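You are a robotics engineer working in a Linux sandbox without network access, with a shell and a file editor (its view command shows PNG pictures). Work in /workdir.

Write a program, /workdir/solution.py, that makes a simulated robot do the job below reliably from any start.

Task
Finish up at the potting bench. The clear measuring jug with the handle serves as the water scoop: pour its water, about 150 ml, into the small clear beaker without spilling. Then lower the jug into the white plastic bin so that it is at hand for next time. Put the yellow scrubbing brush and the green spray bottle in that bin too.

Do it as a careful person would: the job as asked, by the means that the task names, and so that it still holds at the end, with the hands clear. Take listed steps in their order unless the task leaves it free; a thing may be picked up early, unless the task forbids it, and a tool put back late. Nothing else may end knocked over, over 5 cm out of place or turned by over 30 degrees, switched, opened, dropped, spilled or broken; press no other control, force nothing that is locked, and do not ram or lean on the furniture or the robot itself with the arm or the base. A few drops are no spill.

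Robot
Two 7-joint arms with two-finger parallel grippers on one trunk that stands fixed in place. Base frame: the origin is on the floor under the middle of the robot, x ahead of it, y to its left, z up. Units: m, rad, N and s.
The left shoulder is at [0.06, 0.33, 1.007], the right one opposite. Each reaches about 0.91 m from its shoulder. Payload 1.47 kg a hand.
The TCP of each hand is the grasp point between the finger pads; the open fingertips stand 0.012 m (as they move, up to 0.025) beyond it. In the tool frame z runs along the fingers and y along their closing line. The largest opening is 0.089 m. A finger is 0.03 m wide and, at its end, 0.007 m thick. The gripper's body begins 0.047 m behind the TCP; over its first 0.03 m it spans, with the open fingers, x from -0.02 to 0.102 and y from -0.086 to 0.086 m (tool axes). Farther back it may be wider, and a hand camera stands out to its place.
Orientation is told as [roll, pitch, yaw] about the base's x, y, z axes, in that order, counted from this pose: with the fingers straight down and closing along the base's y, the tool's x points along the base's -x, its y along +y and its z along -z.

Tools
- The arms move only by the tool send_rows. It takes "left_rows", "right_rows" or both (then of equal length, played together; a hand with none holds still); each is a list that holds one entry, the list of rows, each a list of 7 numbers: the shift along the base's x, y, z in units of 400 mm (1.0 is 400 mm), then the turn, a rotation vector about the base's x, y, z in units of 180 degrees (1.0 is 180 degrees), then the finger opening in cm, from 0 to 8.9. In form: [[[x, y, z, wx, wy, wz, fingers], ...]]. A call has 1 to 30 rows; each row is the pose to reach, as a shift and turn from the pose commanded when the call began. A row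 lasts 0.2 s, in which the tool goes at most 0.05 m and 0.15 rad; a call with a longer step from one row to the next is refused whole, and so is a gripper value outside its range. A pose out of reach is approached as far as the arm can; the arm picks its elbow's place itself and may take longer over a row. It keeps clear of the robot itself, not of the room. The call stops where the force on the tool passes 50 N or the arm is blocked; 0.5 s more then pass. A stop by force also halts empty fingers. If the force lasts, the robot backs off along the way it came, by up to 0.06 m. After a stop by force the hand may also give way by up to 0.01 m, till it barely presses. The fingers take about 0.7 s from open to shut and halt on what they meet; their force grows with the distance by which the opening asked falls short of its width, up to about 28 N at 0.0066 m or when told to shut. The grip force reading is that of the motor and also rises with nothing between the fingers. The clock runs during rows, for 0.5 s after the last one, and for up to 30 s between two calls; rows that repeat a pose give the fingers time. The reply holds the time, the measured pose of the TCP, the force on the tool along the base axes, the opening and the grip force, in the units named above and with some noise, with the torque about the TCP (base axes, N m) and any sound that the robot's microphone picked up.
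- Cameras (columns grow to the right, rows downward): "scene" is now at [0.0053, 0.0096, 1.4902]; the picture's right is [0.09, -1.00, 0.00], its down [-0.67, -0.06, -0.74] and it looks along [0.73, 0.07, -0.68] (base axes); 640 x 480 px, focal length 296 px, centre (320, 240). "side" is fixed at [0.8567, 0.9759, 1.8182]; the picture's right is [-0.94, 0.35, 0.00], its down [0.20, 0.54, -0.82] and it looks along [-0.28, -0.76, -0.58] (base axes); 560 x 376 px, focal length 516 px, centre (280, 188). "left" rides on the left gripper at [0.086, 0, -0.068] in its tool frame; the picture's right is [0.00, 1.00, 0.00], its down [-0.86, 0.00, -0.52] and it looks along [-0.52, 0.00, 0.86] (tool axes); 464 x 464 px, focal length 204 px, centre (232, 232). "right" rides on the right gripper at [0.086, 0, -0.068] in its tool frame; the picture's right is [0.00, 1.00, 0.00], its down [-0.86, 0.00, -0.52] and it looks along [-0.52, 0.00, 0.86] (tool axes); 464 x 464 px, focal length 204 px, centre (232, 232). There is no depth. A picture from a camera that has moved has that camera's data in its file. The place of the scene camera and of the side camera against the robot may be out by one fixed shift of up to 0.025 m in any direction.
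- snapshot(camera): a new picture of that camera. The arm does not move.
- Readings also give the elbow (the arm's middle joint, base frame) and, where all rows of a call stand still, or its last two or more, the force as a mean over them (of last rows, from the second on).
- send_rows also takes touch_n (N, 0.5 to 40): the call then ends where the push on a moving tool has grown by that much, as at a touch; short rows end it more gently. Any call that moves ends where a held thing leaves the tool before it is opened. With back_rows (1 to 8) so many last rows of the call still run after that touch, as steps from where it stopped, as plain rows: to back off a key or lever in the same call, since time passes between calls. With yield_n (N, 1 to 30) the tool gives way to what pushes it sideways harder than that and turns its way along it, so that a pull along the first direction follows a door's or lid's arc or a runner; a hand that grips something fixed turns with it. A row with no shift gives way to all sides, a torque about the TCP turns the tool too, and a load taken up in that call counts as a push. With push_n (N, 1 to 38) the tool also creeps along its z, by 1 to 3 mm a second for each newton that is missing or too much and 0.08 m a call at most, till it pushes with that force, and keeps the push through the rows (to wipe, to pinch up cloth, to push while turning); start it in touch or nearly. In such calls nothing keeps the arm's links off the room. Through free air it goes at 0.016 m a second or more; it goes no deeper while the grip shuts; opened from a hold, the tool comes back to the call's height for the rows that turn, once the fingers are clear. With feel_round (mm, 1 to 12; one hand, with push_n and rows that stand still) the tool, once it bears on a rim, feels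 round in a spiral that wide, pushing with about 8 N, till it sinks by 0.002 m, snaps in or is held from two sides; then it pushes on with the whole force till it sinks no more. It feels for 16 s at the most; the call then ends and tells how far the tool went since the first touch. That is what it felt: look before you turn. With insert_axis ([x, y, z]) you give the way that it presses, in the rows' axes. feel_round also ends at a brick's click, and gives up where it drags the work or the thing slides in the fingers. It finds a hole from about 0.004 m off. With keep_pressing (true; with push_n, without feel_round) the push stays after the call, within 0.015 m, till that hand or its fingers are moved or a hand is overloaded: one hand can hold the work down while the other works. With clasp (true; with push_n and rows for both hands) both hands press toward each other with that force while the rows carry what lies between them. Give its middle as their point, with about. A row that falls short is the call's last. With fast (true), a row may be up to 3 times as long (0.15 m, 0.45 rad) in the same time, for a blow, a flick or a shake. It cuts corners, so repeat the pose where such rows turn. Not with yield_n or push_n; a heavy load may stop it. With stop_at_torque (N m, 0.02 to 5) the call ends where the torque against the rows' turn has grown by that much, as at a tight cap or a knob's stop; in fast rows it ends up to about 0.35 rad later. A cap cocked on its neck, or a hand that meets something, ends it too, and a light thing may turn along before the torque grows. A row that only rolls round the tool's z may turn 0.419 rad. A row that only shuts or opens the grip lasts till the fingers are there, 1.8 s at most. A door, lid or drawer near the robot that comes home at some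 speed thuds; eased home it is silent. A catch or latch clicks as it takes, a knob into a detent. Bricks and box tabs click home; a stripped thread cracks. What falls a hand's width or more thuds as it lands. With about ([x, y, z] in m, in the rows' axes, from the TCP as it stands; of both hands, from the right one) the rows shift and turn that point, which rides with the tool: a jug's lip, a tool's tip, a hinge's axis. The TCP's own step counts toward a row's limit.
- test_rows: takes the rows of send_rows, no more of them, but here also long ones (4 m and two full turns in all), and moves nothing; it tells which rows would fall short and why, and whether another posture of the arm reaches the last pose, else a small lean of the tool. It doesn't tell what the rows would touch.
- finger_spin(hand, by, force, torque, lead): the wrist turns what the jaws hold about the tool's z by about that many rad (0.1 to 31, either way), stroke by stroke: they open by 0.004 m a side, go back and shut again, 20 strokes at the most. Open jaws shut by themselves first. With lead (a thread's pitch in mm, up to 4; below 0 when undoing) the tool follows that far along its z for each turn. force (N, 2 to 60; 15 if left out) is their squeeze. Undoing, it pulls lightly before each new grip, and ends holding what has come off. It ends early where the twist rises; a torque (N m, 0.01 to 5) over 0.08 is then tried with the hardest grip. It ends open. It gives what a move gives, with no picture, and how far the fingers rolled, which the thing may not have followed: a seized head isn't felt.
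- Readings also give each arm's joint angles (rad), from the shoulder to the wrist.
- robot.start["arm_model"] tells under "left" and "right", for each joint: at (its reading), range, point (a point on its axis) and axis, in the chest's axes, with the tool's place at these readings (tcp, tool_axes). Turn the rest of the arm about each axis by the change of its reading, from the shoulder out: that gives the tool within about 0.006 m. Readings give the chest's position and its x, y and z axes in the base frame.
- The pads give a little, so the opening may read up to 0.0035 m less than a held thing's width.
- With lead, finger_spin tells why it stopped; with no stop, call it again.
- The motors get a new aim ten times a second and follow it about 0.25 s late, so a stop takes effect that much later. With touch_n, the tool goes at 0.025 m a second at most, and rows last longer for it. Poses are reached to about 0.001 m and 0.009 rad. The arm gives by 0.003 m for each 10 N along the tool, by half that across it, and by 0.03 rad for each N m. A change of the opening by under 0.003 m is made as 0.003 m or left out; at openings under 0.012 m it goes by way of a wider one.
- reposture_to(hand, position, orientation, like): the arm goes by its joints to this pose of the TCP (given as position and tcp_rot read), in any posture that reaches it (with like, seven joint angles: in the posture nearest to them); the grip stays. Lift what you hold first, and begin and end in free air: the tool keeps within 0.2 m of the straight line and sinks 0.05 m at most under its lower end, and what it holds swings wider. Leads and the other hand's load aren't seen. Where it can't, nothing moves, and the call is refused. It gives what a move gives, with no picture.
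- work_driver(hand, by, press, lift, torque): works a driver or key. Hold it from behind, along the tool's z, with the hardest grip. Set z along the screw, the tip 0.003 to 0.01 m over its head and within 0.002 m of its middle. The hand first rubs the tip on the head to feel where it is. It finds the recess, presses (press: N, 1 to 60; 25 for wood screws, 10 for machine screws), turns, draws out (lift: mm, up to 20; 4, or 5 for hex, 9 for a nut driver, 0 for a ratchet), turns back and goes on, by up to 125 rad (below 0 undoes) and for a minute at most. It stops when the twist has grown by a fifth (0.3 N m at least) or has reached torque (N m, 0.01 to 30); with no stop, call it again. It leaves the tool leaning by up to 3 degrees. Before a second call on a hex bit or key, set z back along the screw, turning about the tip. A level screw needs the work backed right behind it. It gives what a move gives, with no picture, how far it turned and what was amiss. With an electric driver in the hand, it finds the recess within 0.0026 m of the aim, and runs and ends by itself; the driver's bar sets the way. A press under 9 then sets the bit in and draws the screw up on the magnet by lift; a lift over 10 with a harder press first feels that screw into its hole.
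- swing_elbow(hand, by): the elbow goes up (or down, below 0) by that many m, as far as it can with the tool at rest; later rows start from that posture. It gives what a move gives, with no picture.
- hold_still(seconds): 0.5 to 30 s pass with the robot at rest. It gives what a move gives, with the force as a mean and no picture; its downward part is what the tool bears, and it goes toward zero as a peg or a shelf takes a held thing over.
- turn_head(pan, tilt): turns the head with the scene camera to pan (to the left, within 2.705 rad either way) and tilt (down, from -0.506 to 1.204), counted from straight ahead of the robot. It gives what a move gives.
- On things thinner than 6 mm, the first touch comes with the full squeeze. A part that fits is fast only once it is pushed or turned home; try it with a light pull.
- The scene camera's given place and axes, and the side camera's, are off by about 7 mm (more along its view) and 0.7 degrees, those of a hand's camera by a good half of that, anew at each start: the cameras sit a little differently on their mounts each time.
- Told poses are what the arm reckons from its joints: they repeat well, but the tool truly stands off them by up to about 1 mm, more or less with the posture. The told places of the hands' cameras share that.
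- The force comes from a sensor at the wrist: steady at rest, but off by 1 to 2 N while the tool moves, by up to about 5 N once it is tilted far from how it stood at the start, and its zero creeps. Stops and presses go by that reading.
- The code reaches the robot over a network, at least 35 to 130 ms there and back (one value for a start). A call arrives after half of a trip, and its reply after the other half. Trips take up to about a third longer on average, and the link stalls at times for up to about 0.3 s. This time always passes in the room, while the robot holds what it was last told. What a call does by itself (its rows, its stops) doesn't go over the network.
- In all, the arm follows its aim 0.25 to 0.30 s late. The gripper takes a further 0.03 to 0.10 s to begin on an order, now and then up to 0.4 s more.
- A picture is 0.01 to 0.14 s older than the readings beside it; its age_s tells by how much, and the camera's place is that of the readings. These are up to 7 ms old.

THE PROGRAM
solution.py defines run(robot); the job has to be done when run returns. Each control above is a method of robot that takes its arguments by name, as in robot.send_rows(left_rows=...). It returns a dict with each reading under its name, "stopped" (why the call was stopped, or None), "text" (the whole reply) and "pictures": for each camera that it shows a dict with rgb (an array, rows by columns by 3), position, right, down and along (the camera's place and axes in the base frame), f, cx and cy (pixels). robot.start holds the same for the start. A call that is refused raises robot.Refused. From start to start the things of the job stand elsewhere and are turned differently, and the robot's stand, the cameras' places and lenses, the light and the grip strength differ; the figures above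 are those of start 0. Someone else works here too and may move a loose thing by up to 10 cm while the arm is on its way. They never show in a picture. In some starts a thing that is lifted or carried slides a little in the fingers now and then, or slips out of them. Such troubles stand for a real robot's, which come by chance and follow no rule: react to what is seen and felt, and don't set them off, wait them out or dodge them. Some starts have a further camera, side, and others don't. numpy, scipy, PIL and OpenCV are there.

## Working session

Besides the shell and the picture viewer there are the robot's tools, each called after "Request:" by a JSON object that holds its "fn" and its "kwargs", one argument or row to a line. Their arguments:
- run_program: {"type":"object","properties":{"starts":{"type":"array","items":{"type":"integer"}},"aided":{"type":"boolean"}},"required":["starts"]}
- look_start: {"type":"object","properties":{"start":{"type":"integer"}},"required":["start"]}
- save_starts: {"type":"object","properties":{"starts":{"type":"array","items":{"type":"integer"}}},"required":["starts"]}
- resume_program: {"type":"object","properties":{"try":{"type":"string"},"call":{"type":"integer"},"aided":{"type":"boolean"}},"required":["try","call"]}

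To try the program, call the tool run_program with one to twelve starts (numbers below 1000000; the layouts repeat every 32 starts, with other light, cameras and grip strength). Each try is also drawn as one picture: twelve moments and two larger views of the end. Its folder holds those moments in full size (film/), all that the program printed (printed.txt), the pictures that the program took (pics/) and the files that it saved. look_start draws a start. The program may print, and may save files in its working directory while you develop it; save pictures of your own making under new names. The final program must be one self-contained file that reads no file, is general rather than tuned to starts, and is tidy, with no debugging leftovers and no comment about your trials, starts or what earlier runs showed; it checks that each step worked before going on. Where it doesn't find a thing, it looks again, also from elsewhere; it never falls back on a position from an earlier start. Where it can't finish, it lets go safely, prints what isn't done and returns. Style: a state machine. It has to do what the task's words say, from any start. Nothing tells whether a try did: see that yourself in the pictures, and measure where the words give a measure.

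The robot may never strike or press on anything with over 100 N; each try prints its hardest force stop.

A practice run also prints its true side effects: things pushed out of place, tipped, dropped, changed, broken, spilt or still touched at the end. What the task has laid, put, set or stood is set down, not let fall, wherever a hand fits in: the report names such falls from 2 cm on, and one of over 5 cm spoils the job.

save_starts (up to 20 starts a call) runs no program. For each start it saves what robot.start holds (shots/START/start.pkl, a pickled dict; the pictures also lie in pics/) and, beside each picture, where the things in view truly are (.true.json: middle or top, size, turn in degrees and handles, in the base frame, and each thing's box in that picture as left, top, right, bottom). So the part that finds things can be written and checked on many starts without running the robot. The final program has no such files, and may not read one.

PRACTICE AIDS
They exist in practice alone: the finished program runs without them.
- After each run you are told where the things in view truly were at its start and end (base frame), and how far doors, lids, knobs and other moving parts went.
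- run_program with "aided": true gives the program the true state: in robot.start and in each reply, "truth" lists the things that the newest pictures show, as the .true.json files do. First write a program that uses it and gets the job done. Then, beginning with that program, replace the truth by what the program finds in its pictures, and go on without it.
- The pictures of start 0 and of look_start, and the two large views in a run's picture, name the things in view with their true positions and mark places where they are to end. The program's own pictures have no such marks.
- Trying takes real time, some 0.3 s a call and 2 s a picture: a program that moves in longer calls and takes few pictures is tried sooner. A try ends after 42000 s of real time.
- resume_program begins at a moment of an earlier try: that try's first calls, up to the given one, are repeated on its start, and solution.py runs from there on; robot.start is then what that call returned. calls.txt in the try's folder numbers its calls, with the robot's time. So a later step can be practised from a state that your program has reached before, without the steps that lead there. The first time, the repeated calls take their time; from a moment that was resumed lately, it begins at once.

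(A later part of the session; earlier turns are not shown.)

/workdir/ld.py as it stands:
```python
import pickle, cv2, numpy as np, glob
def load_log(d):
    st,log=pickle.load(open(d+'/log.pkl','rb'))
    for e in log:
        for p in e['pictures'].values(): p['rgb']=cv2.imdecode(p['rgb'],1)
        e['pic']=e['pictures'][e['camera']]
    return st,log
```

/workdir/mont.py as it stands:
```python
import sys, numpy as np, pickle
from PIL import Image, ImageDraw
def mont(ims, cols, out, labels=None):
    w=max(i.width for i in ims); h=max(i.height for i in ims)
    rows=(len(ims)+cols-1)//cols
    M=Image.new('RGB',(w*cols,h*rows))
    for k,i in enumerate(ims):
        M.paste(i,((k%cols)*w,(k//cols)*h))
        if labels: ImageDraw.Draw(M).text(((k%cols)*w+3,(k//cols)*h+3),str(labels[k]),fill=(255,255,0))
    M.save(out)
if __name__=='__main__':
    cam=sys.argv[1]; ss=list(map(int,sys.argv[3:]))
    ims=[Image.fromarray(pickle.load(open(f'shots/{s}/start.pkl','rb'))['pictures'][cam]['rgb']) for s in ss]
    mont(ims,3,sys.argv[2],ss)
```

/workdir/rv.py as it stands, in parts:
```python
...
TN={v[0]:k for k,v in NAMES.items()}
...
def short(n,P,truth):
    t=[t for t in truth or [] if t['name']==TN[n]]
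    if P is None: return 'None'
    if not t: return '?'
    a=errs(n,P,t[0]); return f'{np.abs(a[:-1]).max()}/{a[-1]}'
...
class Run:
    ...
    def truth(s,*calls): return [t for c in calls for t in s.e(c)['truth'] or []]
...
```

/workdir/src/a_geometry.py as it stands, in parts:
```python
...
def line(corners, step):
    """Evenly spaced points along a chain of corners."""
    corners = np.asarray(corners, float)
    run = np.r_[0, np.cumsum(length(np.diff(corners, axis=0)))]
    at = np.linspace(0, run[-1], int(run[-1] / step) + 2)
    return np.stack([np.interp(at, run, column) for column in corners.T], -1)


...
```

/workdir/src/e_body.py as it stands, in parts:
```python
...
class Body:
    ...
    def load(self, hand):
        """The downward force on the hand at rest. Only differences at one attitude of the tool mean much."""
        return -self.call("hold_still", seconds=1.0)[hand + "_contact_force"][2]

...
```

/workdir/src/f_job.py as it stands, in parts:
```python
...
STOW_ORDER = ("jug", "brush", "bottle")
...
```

Request:
{"fn": "run_program", "kwargs": {
  "starts": [22,23,24,25,26,27,28,29,0,7,16,31],
  "aided": true
}}

```text
start 22: the program ran to its end; ended at 359 s after 193 calls; force stops 0; side effects: none; picture: runs/017_start22/film.png
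truly, at the start (base frame, m): measuring jug middle [0.37, 0.181, 0.972], turned 63.0 degrees; lab beaker middle [0.389, -0.099, 0.947], turned -116.0 degrees; linen basket middle [0.693, -0.27, 0.95], turned -172.0 degrees; bench brush middle [0.368, -0.495, 0.942], turned -162.0 degrees; plant mister middle [0.673, 0.133, 1.012], turned 161.0 degrees; plant mister trigger middle [0.702, 0.123, 1.08], turned to -0.0 degrees (shut 0.0, open 20.0)
truly, at the end (base frame, m): measuring jug middle [0.66, -0.232, 0.976], turned -106.0 degrees; lab beaker middle [0.388, -0.1, 0.947], turned -115.0 degrees; linen basket middle [0.694, -0.277, 0.95], turned -174.0 degrees; bench brush middle [0.708, -0.92, 0.03], turned -90.0 degrees; plant mister middle [0.802, 0.027, 0.949], turned 77.0 degrees
truly, parts that move: plant mister trigger turns from 0 (shut) to 20 (open) degrees: -0 at the start, -0 to -0 on the way, -0 at the end
drop jug [ 0.54 -0.08  1.17] 89.1
Trouble in bring: let go for practice.
Trouble in approach: the brush has been moved.
drop brush [ 0.59 -0.5   1.11] 244.1
Trouble in bring: let go for practice.
drop bottle [ 0.69 -0.12  1.24] 339.9
Trouble in bring: let go for practice.
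Not done: the brush is not in the bin (no hand could take it there).
Not done: the spray bottle is not in the bin (no hand could take it there).

start 23: the program ran to its end; ended at 309 s after 183 calls; force stops 0; side effects: linen basket was pushed out of place; plant mister is still touched; picture: runs/017_start23/film.png
truly, at the start (base frame, m): measuring jug middle [0.532, 0.267, 0.972], turned -41.0 degrees; lab beaker middle [0.347, -0.108, 0.947], turned 0.0 degrees; linen basket middle [0.654, -0.033, 0.95], turned -91.0 degrees; bench brush middle [0.446, -0.323, 0.942], turned 52.0 degrees; plant mister middle [0.761, 0.246, 1.012], turned -110.0 degrees
truly, at the end (base frame, m): measuring jug middle [0.548, 0.026, 0.976], turned -85.0 degrees; lab beaker middle [0.347, -0.108, 0.947], turned 0.0 degrees; linen basket middle [0.631, 0.067, 0.95], turned -79.0 degrees; bench brush middle [0.716, 0.049, 0.946], turned 71.0 degrees; plant mister middle [0.303, 0.33, 1.231], turned -103.0 degrees; plant mister trigger middle [0.349, 0.348, 1.286], turned to -0.0 degrees (shut 0.0, open 20.0)
truly, parts that move: plant mister trigger turns from 0 (shut) to 20 (open) degrees: -0 at the start, -0 to -0 on the way, -0 at the end
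drop jug [ 0.41 -0.15  1.14] 91.4
Trouble in bring: let go for practice.
drop brush [ 0.54 -0.26  1.11] 162.6
Trouble in bring: let go for practice.
drop bottle [0.64 0.24 1.2 ] 268.4
Trouble in bring: let go for practice.
Not done: the spray bottle is not in the bin (no hand could take it there).

start 24: the program ran to its end; ended at 343 s after 178 calls; force stops 0; side effects: bench brush on the floor; lab jug was dropped, not set down; picture: runs/017_start24/film.png
truly, at the start (base frame, m): measuring jug middle [0.425, 0.242, 0.972], turned -122.0 degrees; lab beaker middle [0.332, -0.119, 0.947], turned 109.0 degrees; linen basket middle [0.678, -0.14, 0.95], turned 6.0 degrees; bench brush middle [0.398, -0.313, 0.942], turned 81.0 degrees; plant mister middle [0.7, 0.227, 1.012], turned -152.0 degrees
truly, at the end (base frame, m): measuring jug middle [0.509, 0.246, 0.948], turned 158.0 degrees; lab beaker middle [0.332, -0.119, 0.947], turned 109.0 degrees; linen basket middle [0.679, -0.141, 0.95], turned 6.0 degrees; bench brush middle [0.193, -0.789, 0.041], turned 84.0 degrees; plant mister middle [0.613, -0.035, 1.016], turned -144.0 degrees
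truly, parts that move: plant mister trigger turns from 0 (shut) to 20 (open) degrees: -0 at the start, -0 to -0 on the way, -0 at the end
drop jug [0.39 0.02 1.13] 91.0
Trouble in bring: let go for practice.
drop brush [ 0.54 -0.32  1.11] 158.3
Trouble in bring: let go for practice.
drop bottle [0.65 0.22 1.2 ] 251.8
Trouble in bring: let go for practice.
Not done: the jug is not in the bin (no hand could take it there).
Not done: the brush is not in the bin (the brush was not found).

start 25: the program ran to its end; ended at 574 s after 282 calls; force stops 0; side effects: linen basket was pushed out of place; picture: runs/017_start25/film.png
truly, at the start (base frame, m): measuring jug middle [0.489, 0.347, 0.972], turned 135.0 degrees; lab beaker middle [0.389, -0.089, 0.947], turned -115.0 degrees; linen basket middle [0.696, -0.057, 0.95], turned 0.0 degrees; bench brush middle [0.554, -0.363, 0.942], turned 120.0 degrees; plant mister middle [0.795, 0.357, 1.012], turned -41.0 degrees
truly, at the end (base frame, m): measuring jug middle [0.294, 0.332, 0.048], turned -23.0 degrees; lab beaker middle [0.389, -0.089, 0.947], turned -115.0 degrees; linen basket middle [0.62, -0.168, 0.95], turned 6.0 degrees; bench brush middle [0.645, -0.397, 0.926], turned -172.0 degrees; plant mister middle [0.588, 0.139, 0.923], turned -176.0 degrees
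truly, parts that move: plant mister trigger turns from 0 (shut) to 20 (open) degrees: -0 at the start, -0 to -0 on the way, -0 at the end
drop jug [0.49 0.07 1.17] 85.7
Trouble in bring: let go for practice.
Trouble in approach: the jug has been moved.
Trouble in approach: the jug has been moved.
drop brush [ 0.59 -0.31  1.11] 314.9
Trouble in bring: let go for practice.
drop bottle [0.64 0.28 1.2 ] 373.1
Trouble in bring: let go for practice.
refused 192 reposture_to it found no way there; nothing moved
refused 192 reposture_to it found no way there; nothing moved
Trouble in approach: the spray bottle has been moved.
Trouble in bring: the left hand was stopped: stopped in row 22 (left hand): the held thing left the tool; the commanded pose is now the measured one.
Trouble in approach: the spray bottle has been moved.
Not done: the jug is not in the bin (no hand could take it there).
Not done: the brush is not in the bin (no hand could take it there).
Not done: the spray bottle is not in the bin (no hand could take it there).

start 26: the program ran to its end; ended at 535 s after 313 calls; force stops 0; side effects: lab jug was dropped, not set down; bench brush was dropped, not set down; bench brush was let fall 12 cm into its place; picture: runs/017_start26/film.png
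truly, at the start (base frame, m): measuring jug middle [0.46, 0.349, 0.972], turned -46.0 degrees; lab beaker middle [0.484, -0.021, 0.947], turned -167.0 degrees; linen basket middle [0.78, -0.216, 0.95], turned 176.0 degrees; bench brush middle [0.485, -0.197, 0.942], turned 131.0 degrees; plant mister middle [0.653, 0.11, 1.012], turned -53.0 degrees; plant mister trigger middle [0.634, 0.134, 1.08], turned to -0.0 degrees (shut 0.0, open 20.0)
truly, at the end (base frame, m): measuring jug middle [0.248, -0.268, 0.048], turned 56.0 degrees; lab beaker middle [0.482, -0.017, 0.947], turned -164.0 degrees; linen basket middle [0.785, -0.206, 0.95], turned 176.0 degrees; bench brush middle [0.574, -0.08, 0.926], turned -107.0 degrees; plant mister middle [0.87, -0.191, 0.926], turned -167.0 degrees
truly, parts that move: plant mister trigger turns from 0 (shut) to 20 (open) degrees: -0 at the start, -0 to -0 on the way, -0 at the end
1 ] 87.4
Trouble in bring: let go for practice.
Trouble in draw_in: the right hand was stopped: stopped in row 3 (right hand): the held thing left the tool; the commanded pose is now the measured one.
drop brush [ 0.6  -0.24  1.11] 183.1
Trouble in bring: let go for practice.
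Trouble in take: the right hand was stopped: stopped in row 13 (right hand): the force on the tool changed by as much as was asked; the commanded pose now lies on the row's line, as far along as the tool got.
Trouble in take: the right hand was stopped: stopped in row 12 (right hand): the force on the tool changed by as much as was asked; the commanded pose now lies on the row's line, as far along as the tool got.
Trouble in take: the right hand was stopped: stopped in row 13 (right hand): the force on the tool changed by as much as was asked; the commanded pose now lies on the row's line, as far along as the tool got.
Trouble in approach: the brush does not show where it was.
Trouble in take: the right hand was stopped: stopped in row 13 (right hand): the force on the tool changed by as much as was asked; the commanded pose now lies on the row's line, as far along as the tool got.
Trouble in take: the right hand was stopped: stopped in row 12 (right hand): the force on the tool changed by as much as was asked; the commanded pose now lies on the row's line, as far along as the tool got.
Trouble in approach: the brush does not show where it was.
Trouble in take: the right hand was stopped: stopped in row 12 (right hand): the force on the tool changed by as much as was asked; the commanded pose now lies on the row's line, as far along as the tool got.
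drop bottle [ 0.65 -0.02  1.2 ] 473.5
Trouble in bring: let go for practice.
Trouble in bring: the right hand was stopped: stopped in row 6 (right hand): the force on the tool changed by as much as was asked; the commanded pose now lies on the row's line, as far along as the tool got.
Trouble in bring: the right hand was stopped: stopped in row 21 (right hand): the force on the tool changed by as much as was asked; the commanded pose now lies on the row's line, as far along as the tool got.
Trouble in bring: the right hand was stopped: stopped in row 21 (right hand): the force on the tool changed by as much as was asked; the commanded pose now lies on the row's line, as far along as the tool got.
Not done: the brush is not in the bin (no hand could take it there).
Not done: the spray bottle is not in the bin (no hand could take it there).

start 27: the program ran to its end; ended at 387 s after 221 calls; force stops 0; side effects: bench brush was dropped, not set down; bench brush was let fall 19 cm into its place; picture: runs/017_start27/film.png
truly, at the start (base frame, m): measuring jug middle [0.425, 0.182, 0.972], turned 58.0 degrees; lab beaker middle [0.414, -0.034, 0.947], turned 151.0 degrees; linen basket middle [0.748, -0.229, 0.95], turned -14.0 degrees; bench brush middle [0.453, -0.215, 0.942], turned -12.0 degrees; plant mister middle [0.588, 0.271, 1.012], turned -115.0 degrees; plant mister trigger middle [0.6, 0.299, 1.08], turned to -0.0 degrees (shut 0.0, open 20.0)
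truly, at the end (base frame, m): measuring jug middle [0.73, -0.222, 0.976], turned -132.0 degrees; lab beaker middle [0.414, -0.034, 0.947], turned 151.0 degrees; linen basket middle [0.748, -0.229, 0.95], turned -14.0 degrees; bench brush middle [0.468, -0.297, 0.926], turned 30.0 degrees; plant mister middle [0.633, 0.365, 0.922], turned -155.0 degrees
truly, parts that move: plant mister trigger turns from 0 (shut) to 20 (open) degrees: -0 at the start, -0 to -0 on the way, -0 at the end
drop jug [0.53 0.1  1.17] 125.7
Trouble in bring: let go for practice.
drop brush [ 0.5  -0.22  1.15] 313.6
Trouble in bring: let go for practice.
drop bottle [0.58 0.24 1.2 ] 367.1
Trouble in bring: let go for practice.
Not done: the brush is not in the bin (no hand could take it there).
Not done: the spray bottle is not in the bin (no hand could take it there).

start 28: the program ran to its end; ended at 461 s after 263 calls; force stops 0; side effects: none; picture: runs/017_start28/film.png
truly, at the start (base frame, m): measuring jug middle [0.503, 0.246, 0.972], turned -105.0 degrees; lab beaker middle [0.601, -0.062, 0.947], turned -156.0 degrees; linen basket middle [0.826, -0.182, 0.95], turned -2.0 degrees; bench brush middle [0.491, -0.211, 0.942], turned 38.0 degrees; plant mister middle [0.731, 0.296, 1.012], turned -154.0 degrees; plant mister trigger middle [0.758, 0.309, 1.08], turned to -0.0 degrees (shut 0.0, open 20.0)
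truly, at the end (base frame, m): measuring jug middle [0.769, -0.26, 0.976], turned 59.0 degrees; lab beaker middle [0.602, -0.069, 0.947], turned -163.0 degrees; linen basket middle [0.826, -0.182, 0.95], turned -2.0 degrees; bench brush middle [0.828, -0.105, 0.93], turned -179.0 degrees; plant mister middle [0.529, 0.025, 0.922], turned 113.0 degrees
truly, parts that move: plant mister trigger turns from 0 (shut) to 20 (open) degrees: -0 at the start, -0 to -0 on the way, -0 at the end
drop jug [ 0.6  -0.03  1.17] 90.1
Trouble in bring: let go for practice.
drop brush [ 0.65 -0.21  1.11] 269.3
Trouble in bring: let go for practice.
drop bottle [ 0.67 -0.02  1.25] 441.5
Trouble in bring: let go for practice.
Not done: the spray bottle is not in the bin (no hand could take it there).

start 29: the program ran to its end; ended at 317 s after 182 calls; force stops 0; side effects: bench brush was dropped, not set down; bench brush was let fall 14 cm into its place; picture: runs/017_start29/film.png
truly, at the start (base frame, m): measuring jug middle [0.433, 0.258, 0.972], turned 33.0 degrees; lab beaker middle [0.428, -0.062, 0.947], turned -151.0 degrees; linen basket middle [0.698, -0.1, 0.95], turned -90.0 degrees; bench brush middle [0.564, -0.344, 0.942], turned -29.0 degrees; plant mister middle [0.754, 0.364, 1.012], turned 175.0 degrees
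truly, at the end (base frame, m): measuring jug middle [0.645, -0.074, 0.976], turned 127.0 degrees; lab beaker middle [0.428, -0.062, 0.947], turned -151.0 degrees; linen basket middle [0.699, -0.104, 0.95], turned -89.0 degrees; bench brush middle [0.577, -0.309, 0.942], turned -16.0 degrees; plant mister middle [0.664, 0.459, 0.944], turned -161.0 degrees
truly, parts that move: plant mister trigger turns from 0 (shut) to 20 (open) degrees: -0 at the start, -0 to -0 on the way, -0 at the end
drop jug [0.52 0.09 1.17] 89.0
Trouble in bring: let go for practice.
drop brush [ 0.59 -0.31  1.11] 246.8
Trouble in bring: let go for practice.
Not done: the brush is not in the bin (no hand could take it there).
Not done: the spray bottle is not in the bin (no hand could take it there).

start 0: the program ran to its end; ended at 300 s after 169 calls; force stops 0; side effects: none; picture: runs/017_start0/film.png
truly, at the start (base frame, m): measuring jug middle [0.424, 0.272, 0.972], turned -126.0 degrees; lab beaker middle [0.462, -0.09, 0.947], turned 174.0 degrees; linen basket middle [0.769, -0.006, 0.95], turned 2.0 degrees; bench brush middle [0.671, -0.313, 0.942], turned 8.0 degrees; plant mister middle [0.664, 0.326, 1.012], turned -90.0 degrees; plant mister trigger middle [0.664, 0.357, 1.08], turned to -0.0 degrees (shut 0.0, open 20.0)
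truly, at the end (base frame, m): measuring jug middle [0.739, 0.024, 0.976], turned 124.0 degrees; lab beaker middle [0.462, -0.09, 0.947], turned 174.0 degrees; linen basket middle [0.769, -0.006, 0.95], turned 2.0 degrees; bench brush middle [0.726, -0.114, 0.946], turned 2.0 degrees; plant mister middle [0.695, 0.46, 0.922], turned -58.0 degrees
truly, parts that move: plant mister trigger turns from 0 (shut) to 20 (open) degrees: -0 at the start, -0 to -0 on the way, -0 at the end
drop jug [0.57 0.02 1.15] 101.3
Trouble in bring: let go for practice.
drop brush [ 0.63 -0.31  1.11] 170.6
Trouble in bring: let go for practice.
drop bottle [0.63 0.32 1.16] 280.1
Trouble in bring: let go for practice.
Not done: the spray bottle is not in the bin (no hand could take it there).

start 7: the program ran to its end; ended at 828 s after 617 calls; force stops 0; side effects: none; picture: runs/017_start7/film.png
truly, at the start (base frame, m): measuring jug middle [0.695, 0.205, 0.972], turned 81.0 degrees; lab beaker middle [0.447, -0.03, 0.947], turned -152.0 degrees; linen basket middle [0.748, -0.1, 0.95], turned -90.0 degrees; bench brush middle [0.586, -0.335, 0.942], turned -179.0 degrees; plant mister middle [0.922, 0.281, 1.012], turned 173.0 degrees
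truly, at the end (base frame, m): measuring jug middle [0.754, -0.05, 0.976], turned 1.0 degrees; lab beaker middle [0.447, -0.03, 0.947], turned -152.0 degrees; linen basket middle [0.738, -0.097, 0.95], turned -88.0 degrees; bench brush middle [0.647, -0.168, 0.93], turned 153.0 degrees; plant mister middle [0.626, -0.003, 1.016], turned 110.0 degrees
truly, parts that move: plant mister trigger turns from 0 (shut) to 20 (open) degrees: -0 at the start, -0 to -0 on the way, -0 at the end
on the tool changed by as much as was asked; the commanded pose now lies on the row's line, as far along as the tool got.
Trouble in bring: the left hand was stopped: stopped in row 14 (left hand): the force on the tool changed by as much as was asked; the commanded pose now lies on the row's line, as far along as the tool got.
Trouble in bring: the left hand was stopped: stopped in row 13 (left hand): the force on the tool changed by as much as was asked; the commanded pose now lies on the row's line, as far along as the tool got.
Trouble in bring: the left hand was stopped: stopped in row 14 (left hand): the force on the tool changed by as much as was asked; the commanded pose now lies on the row's line, as far along as the tool got.
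Trouble in bring: the left hand was stopped: stopped in row 14 (left hand): the force on the tool changed by as much as was asked; the commanded pose now lies on the row's line, as far along as the tool got.
Trouble in bring: the left hand was stopped: stopped in row 13 (left hand): the force on the tool changed by as much as was asked; the commanded pose now lies on the row's line, as far along as the tool got.
Trouble in bring: the left hand was stopped: stopped in row 14 (left hand): the force on the tool changed by as much as was asked; the commanded pose now lies on the row's line, as far along as the tool got.
Trouble in bring: the left hand was stopped: stopped in row 13 (left hand): the force on the tool changed by as much as was asked; the commanded pose now lies on the row's line, as far along as the tool got.
Trouble in bring: the left hand was stopped: stopped in row 14 (left hand): the force on the tool changed by as much as was asked; the commanded pose now lies on the row's line, as far along as the tool got.
Trouble in bring: the left hand was stopped: stopped in row 13 (left hand): the force on the tool changed by as much as was asked; the commanded pose now lies on the row's line, as far along as the tool got.
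Trouble in bring: the left hand was stopped: stopped in row 13 (left hand): the force on the tool changed by as much as was asked; the commanded pose now lies on the row's line, as far along as the tool got.
Trouble in bring: the left hand was stopped: stopped in row 13 (left hand): the force on the tool changed by as much as was asked; the commanded pose now lies on the row's line, as far along as the tool got.
Done: the water is in the beaker; the jug, the brush and the spray bottle are in the bin.

start 16: the program ran to its end; ended at 576 s after 304 calls; force stops 0; side effects: linen basket was pushed out of place; lab jug was dropped, not set down; picture: runs/017_start16/film.png
truly, at the start (base frame, m): measuring jug middle [0.445, 0.275, 0.972], turned 68.0 degrees; lab beaker middle [0.405, -0.068, 0.947], turned 40.0 degrees; linen basket middle [0.734, -0.18, 0.95], turned -75.0 degrees; bench brush middle [0.398, -0.276, 0.942], turned 94.0 degrees; plant mister middle [0.705, 0.287, 1.012], turned -12.0 degrees; plant mister trigger middle [0.675, 0.293, 1.08], turned to -0.0 degrees (shut 0.0, open 20.0)
truly, at the end (base frame, m): measuring jug middle [0.716, 0.158, 0.948], turned 90.0 degrees; lab beaker middle [0.405, -0.068, 0.947], turned 40.0 degrees; linen basket middle [0.746, -0.079, 0.95], turned -100.0 degrees; bench brush middle [0.662, -0.054, 0.946], turned 119.0 degrees; plant mister middle [0.549, 0.233, 0.923], turned -74.0 degrees
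truly, parts that move: plant mister trigger turns from 0 (shut) to 20 (open) degrees: -0 at the start, -0 to -0 on the way, -0 at the end
drop jug [0.61 0.01 1.17] 95.0
Trouble in bring: let go for practice.
drop brush [ 0.55 -0.43  1.06] 199.7
Trouble in bring: let go for practice.
drop bottle [0.71 0.07 1.2 ] 327.1
Trouble in bring: let go for practice.
Trouble in bring: the left hand was stopped: stopped in row 7 (left hand): the force on the tool changed by as much as was asked; the commanded pose now lies on the row's line, as far along as the tool got.
refused 186 reposture_to it found no way there; nothing moved
Trouble in approach: the spray bottle has been moved.
Trouble in bring: the bin has been moved.
Not done: the jug is not in the bin (no hand could take it there).
Not done: the spray bottle is not in the bin (no hand could take it there).

start 31: the program ran to its end; ended at 706 s after 360 calls; force stops 0; side effects: none; picture: runs/017_start31/film.png
truly, at the start (base frame, m): measuring jug middle [0.425, 0.175, 0.972], turned -25.0 degrees; lab beaker middle [0.45, -0.043, 0.947], turned 46.0 degrees; linen basket middle [0.698, -0.1, 0.95], turned -90.0 degrees; bench brush middle [0.415, -0.204, 0.942], turned -170.0 degrees; plant mister middle [0.855, 0.155, 1.012], turned -68.0 degrees
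truly, at the end (base frame, m): measuring jug middle [0.68, -0.063, 0.976], turned 174.0 degrees; lab beaker middle [0.45, -0.043, 0.947], turned 46.0 degrees; linen basket middle [0.714, -0.113, 0.95], turned -90.0 degrees; bench brush middle [0.795, -0.172, 0.946], turned -150.0 degrees; plant mister middle [0.679, 0.783, 0.922], turned -93.0 degrees
truly, parts that move: plant mister trigger turns from 0 (shut) to 20 (open) degrees: -0 at the start, -0 to -0 on the way, -0 at the end
drop jug [0.45 0.05 1.16] 95.5
Trouble in bring: let go for practice.
Trouble in approach: the brush has been moved.
drop brush [ 0.57 -0.44  1.09] 255.7
Trouble in bring: let go for practice.
Trouble in approach: the spray bottle does not show where it was.
Trouble in approach: the spray bottle does not show where it was.
Trouble in approach: the spray bottle does not show where it was.
Trouble in approach: the spray bottle does not show where it was.
Trouble in approach: the spray bottle does not show where it was.
Trouble in approach: the spray bottle does not show where it was.
Trouble in approach: the spray bottle does not show where it was.
Trouble in approach: the spray bottle has been moved.
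Trouble in approach: the spray bottle does not show where it was.
Not done: the spray bottle is not in the bin (no hand could take it there).
```

```bash
cd /workdir && export OMP_NUM_THREADS=1 && cat > story.py <<'EOF'
"""story.py RUN...: the states of a run in short, with the true and the believed pose of the thing at each errand."""
from rv import *
ST=('survey','approach','take','bring_to_beaker','pour','tip_back','draw_in','bring','set_down','check_place','recover')
AB=dict(zip(ST,'sv ap tk bb po tb di br sd cp RE'.split()))
for d in sys.argv[1:]:
    calls=pickle.load(open(f'runs/{d}/calls.pkl','rb')); print('==',d); last=None; line=''; truth={}; name=None
    for i,c in enumerate(calls,1):
        for t in c['reply'].get('truth') or []: truth[t['name']]=t
        st=[t for t in c['tags'] if t in ST]; s=st[-1] if st else None
        if s!=last and s:
            if s=='approach':
                e=c['errand']; name=e['name']; P=c['world']['things'][name]; t=truth.get(TN[name])
                line+=f"\n {i} {name} {e['hand'][0]} true {np.round(t['centre'],2).tolist()} tilt {t.get('tilt',0)} err {short(name,P,[t])}:"
            line+=f' {AB[s]}'+(str(i) if s=='recover' else '')
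        last=s
    print(line[:1500]); w=calls[-1]['world']
    print('  END',*[f"{n} {np.round(truth[TN[n]]['centre'],2).tolist()} tilt {truth[TN[n]].get('tilt',0)};" for n in STOW_ORDER])
EOF
timeout 500 python3 story.py 017_start{22,23,24,25,26,27}
```

```text
== 017_start22
 sv
 9 jug l true [0.37, 0.18, 0.97] tilt 0 err 1/0: ap tk bb po tb di br RE45 sv
 55 jug l true [0.48, 0.07, 0.95] tilt 86 err 3/1: ap tk di br sd cp sv
 93 brush r true [0.37, -0.5, 0.94] tilt 0 err 4/0: ap RE100 sv
 109 brush r true [0.4, -0.57, 0.94] tilt 0 err 3/0: ap tk di br RE131 sv
 162 bottle r true [0.67, 0.13, 1.01] tilt 0 err 2/0: ap tk di br RE184 sv
  END jug [0.66, -0.23, 0.98] tilt 0; brush [0.71, -0.92, 0.03] tilt 106; bottle [0.8, 0.03, 0.95] tilt 90;
== 017_start23
 sv
 9 jug l true [0.53, 0.27, 0.97] tilt 0 err 2/0: ap tk bb po tb di br RE47 br sd cp sv
 70 brush r true [0.45, -0.32, 0.94] tilt 0 err 3/0: ap tk di br RE92 sv
 102 brush r true [0.57, -0.26, 0.94] tilt 0 err 3/0: ap tk di br sd cp sv
 138 bottle l true [0.76, 0.25, 1.01] tilt 0 err 5/0: ap tk di br RE160 br sd cp sv
  END jug [0.55, 0.03, 0.98] tilt 0; brush [0.72, 0.05, 0.95] tilt 0; bottle [0.3, 0.33, 1.23] tilt 37;
== 017_start24
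 sv
 9 jug r true [0.42, 0.24, 0.97] tilt 0 err 3/0: ap tk bb po tb br RE44 sv
 54 brush r true [0.4, -0.31, 0.94] tilt 0 err 2/0: ap tk di br RE76 sv
 107 bottle l true [0.7, 0.23, 1.01] tilt 0 err 3/0: ap tk di br RE130 sv
 140 bottle l true [0.65, 0.18, 1.01] tilt 0 err 2/0: ap tk di br sd cp sv
  END jug [0.51, 0.25, 0.95] tilt 86; brush [0.19, -0.79, 0.04] tilt 170; bottle [0.61, -0.04, 1.02] tilt 0;
== 017_start25
 sv
 9 jug l true [0.49, 0.35, 0.97] tilt 0 err 1/0: ap tk bb po tb di br RE45 sv
 76 jug l true [0.29, 0.33, 0.05] tilt 86 err 902/4: ap RE81 sv
 105 jug l true [0.29, 0.33, 0.05] tilt 86 err 903/4: ap RE111 sv
 121 brush r true [0.55, -0.36, 0.94] tilt 0 err 6/0: ap tk di br RE143 sv
 153 bottle l true [0.8, 0.36, 1.01] tilt 0 err 6/0: ap tk di br RE175 br sd cp sv
 213 bottle l true [0.44, 0.52, 1.2] tilt 36 err 257/69: ap RE218 sv
 228 bottle l true [0.62, 0.3, 0.92] tilt 95 err 3/1: ap tk di br RE246 sv
 256 bottle l true [0.59, 0.14, 0.92] tilt 95 err 2/2: ap RE271 sv
  END jug [0.29, 0.33, 0.05] tilt 86; brush [0.64, -0.4, 0.93] tilt 106; bottle [0.59, 0.14, 0.92] tilt 95;
== 017_start26
 sv
 9 jug l true [0.46, 0.35, 0.97] tilt 0 err 2/0: ap tk bb po tb br RE45 sv
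 55 brush r true [0.48, -0.2, 0.94] tilt 0 err 4/0: ap tk di RE71 sv
 81 brush r true [0.52, -0.22, 0.94] tilt 0 err 5/0: ap tk di br RE103 sv
 113 brush r true [0.58, -0.08, 0.93] tilt 106 err 59/-106: ap tk RE121 sv
 131 brush r true [0.57, -0.08, 0.93] tilt 106 err 59/-106: ap tk RE139 sv
 149 brush r true [0.57, -0.08, 0.93] tilt 106 err 59/-106: ap tk RE157 sv
 167 brush r true [0.57, -0.08, 0.93] tilt 106 err 59/-106: ap RE174 sv
 184 brush r true [0.57, -0.08, 0.93] tilt 106 err 59/-106: ap tk RE192 sv
 202 brush r true [0.57, -0.08, 0.93] tilt 106 err 59/-106: ap tk RE210 sv
 220 brush r true [0.57, -0.08, 0.93] tilt 106 err 59/-106: ap RE225 sv
 235 brush r true [0.57, -0.08, 0.93] tilt 106 err 59/-106: ap tk RE243 sv
 253 bottle r true [0.65, 0.11, 1.01] tilt 0 err 4/0: ap tk di br RE275 br RE284 br RE294 br RE304 sv
  END jug [0.25, -0.27, 0.05] tilt 86; brush [0.57, -0.08, 0.93] tilt 106; bottle [0.87, -0.19, 0.93] tilt 95;
== 017_start27
 sv
 9 jug l true [0.42, 0.18, 0.97] tilt 0 err 3/0: ap tk sd cp sv
 38 jug l true [0.43, 0.18, 0.97] tilt 0 err 3/0: ap tk bb po tb di br RE74 sv
 84 jug l true [0.45, 0.18, 0.95] tilt 86 err 3/0: ap tk br sd cp sv
 121 jug r true [0.42, 0.19, 0.97] tilt 0 err 4/0: ap tk di br sd cp sv
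 157 brush r true [0.45, -0.22, 0.94] tilt 0 err 4/0: ap tk di br RE179 sv
 190 bottle r true [0.59, 0.27, 1.01] tilt 0 err 3/0: ap tk di br RE212 sv
  END jug [0.73, -0.22, 0.98] tilt 0; brush [0.47, -0.3, 0.93] tilt 106; bottle [0.63, 0.36, 0.92] tilt 95;
```

```bash
cd /workdir && export OMP_NUM_THREADS=1 && timeout 500 python3 story.py 017_start{28,29,0,7,16,31} | cut -c1-260
```

```text
== 017_start28
 sv
 9 jug r true [0.5, 0.25, 0.97] tilt 0 err 4/0: ap tk bb po tb di br RE46 sv
 56 jug l true [0.59, 0.18, 0.95] tilt 86 err 5/-1: ap tk br sd cp sv
 92 jug r true [0.47, -0.02, 0.97] tilt 0 err 5/0: ap tk di br sd cp sv
 128 brush r true [0.49, -0.21, 0.94] tilt 0 err 3/0: ap tk di br RE150 sv
 160 brush r true [0.48, -0.07, 0.93] tilt 106 err 3/-2: ap tk di br sd cp sv
 198 bottle l true [0.73, 0.3, 1.01] tilt 0 err 7/0: ap tk br sd cp sv
 232 bottle r true [0.48, -0.04, 1.01] tilt 0 err 6/0: ap tk di br RE254 sv
  END jug [0.77, -0.26, 0.98] tilt 0; brush [0.83, -0.1, 0.93] tilt 106; bottle [0.53, 0.02, 0.92] tilt 95;
== 017_start29
 sv
 9 jug l true [0.43, 0.26, 0.97] tilt 0 err 2/0: ap tk bb po tb di br RE46 sv
 56 jug r true [0.54, 0.12, 0.97] tilt 0 err 2/0: ap tk di br sd cp sv
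 92 brush r true [0.56, -0.34, 0.94] tilt 0 err 3/0: ap tk sd cp sv
 121 brush r true [0.57, -0.35, 0.94] tilt 0 err 3/0: ap tk di br RE143 sv
 153 bottle l true [0.75, 0.36, 1.01] tilt 0 err 6/0: ap tk sd cp sv
  END jug [0.64, -0.07, 0.98] tilt 0; brush [0.58, -0.31, 0.94] tilt 0; bottle [0.66, 0.46, 0.94] tilt 80;
== 017_start0
 sv
 9 jug r true [0.42, 0.27, 0.97] tilt 0 err 3/0: ap tk bb po tb di br RE46 br sd cp sv
 69 brush r true [0.67, -0.31, 0.94] tilt 0 err 2/0: ap tk di br RE91 sv
 101 brush r true [0.65, -0.3, 0.94] tilt 0 err 2/0: ap tk di br sd cp sv
 137 bottle l true [0.66, 0.33, 1.01] tilt 0 err 2/0: ap tk di br RE160 sv
  END jug [0.74, 0.02, 0.98] tilt 0; brush [0.73, -0.11, 0.95] tilt 0; bottle [0.7, 0.46, 0.92] tilt 95;
== 017_start7
 sv
 9 jug l true [0.7, 0.2, 0.97] tilt 0 err 2/0: ap tk bb po tb di br RE45 sv
 55 jug r true [0.42, 0.14, 0.95] tilt 86 err 2/-1: ap tk br sd cp sv
 90 brush r true [0.59, -0.34, 0.94] tilt 0 err 2/0: ap tk di br RE112 sv
 122 brush r true [0.7, -0.36, 0.93] tilt 106 err 11/5: ap RE129 sv
 139 brush r true [0.7, -0.36, 0.93] tilt 106 err 7/0: ap tk di br sd cp sv
 177 bottle l true [0.92, 0.28, 1.01] tilt 0 err 5/0: ap tk di br RE199 br RE208 br RE223 br RE233 br RE243 br RE253 br RE263 br RE273 br RE283 br RE293 br RE303 br RE313 br RE323 br RE333 br RE343 br RE353 br RE363 br RE373 br RE383 br RE393 br RE403 br RE413
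  END jug [0.75, -0.05, 0.98] tilt 0; brush [0.65, -0.17, 0.93] tilt 106; bottle [0.63, -0.0, 1.02] tilt 0;
== 017_start16
 sv
 9 jug l true [0.44, 0.28, 0.97] tilt 0 err 1/0: ap tk bb po tb di br RE45 sv
 69 brush r true [0.4, -0.28, 0.94] tilt 0 err 2/0: ap tk di br RE91 sv
 101 brush r true [0.56, -0.43, 0.94] tilt 0 err 3/0: ap tk di br sd cp sv
 137 bottle l true [0.7, 0.29, 1.01] tilt 0 err 1/0: ap tk di br RE160 br RE169 br sd cp sv
 194 bottle l true [0.3, 0.33, 1.23] tilt 37 err 308/65: ap RE199 sv
 209 bottle r true [0.44, 0.13, 0.92] tilt 95 err 3/2: ap tk br RE229 br sd cp sv
 261 bottle l true [0.48, 0.16, 0.92] tilt 95 err 5/2: ap tk br sd cp sv
  END jug [0.72, 0.16, 0.95] tilt 86; brush [0.66, -0.05, 0.95] tilt 0; bottle [0.55, 0.23, 0.92] tilt 95;
== 017_start31
 sv
 9 jug l true [0.42, 0.18, 0.97] tilt 0 err 1/0: ap tk bb po tb di br RE46 sv
 56 jug r true [0.42, 0.13, 0.97] tilt 0 err 1/0: ap tk di br sd cp sv
 92 brush r true [0.42, -0.2, 0.94] tilt 0 err 4/0: ap RE99 sv
 109 brush r true [0.44, -0.29, 0.94] tilt 0 err 5/0: ap tk di br RE131 sv
 141 brush r true [0.56, -0.44, 0.94] tilt 0 err 4/0: ap tk di br sd cp sv
 177 bottle l true [0.86, 0.16, 1.01] tilt 0 err 4/0: ap tk sd cp sv
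 207 bottle l true [0.68, 0.78, 0.92] tilt 95 err 90/-95: ap RE212 sv
 222 bottle l true [0.68, 0.78, 0.92] tilt 95 err 90/-95: ap RE227 sv
 237 bottle l true [0.68, 0.78, 0.92] tilt 95 err 90/-95: ap RE242 sv
 252 bottle l true [0.68, 0.78, 0.92] tilt 95 err 90/-95: ap RE257 sv
 267 bottle l true [0.68, 0.78, 0.92] tilt 95 err 90/-95: ap RE272 sv
 283 bottle l true [0.68, 0.78, 0.92] tilt 95 err 90/-95: ap RE288 sv
 298 bottle l true [0.68, 0.78, 0.92] tilt 95 err 93/-95: ap RE304 sv
 321 bottle l true [0.68, 0.78, 0.92] tilt 95 err 125/-95: ap RE326 sv
 338 bottle l true [0.68, 0.78, 0.92] tilt 95 err 90/-95: ap RE344 sv
  END jug [0.68, -0.06, 0.98] tilt 0; brush [0.8, -0.17, 0.95] tilt 0; bottle [0.68, 0.78, 0.92] tilt 95;
```

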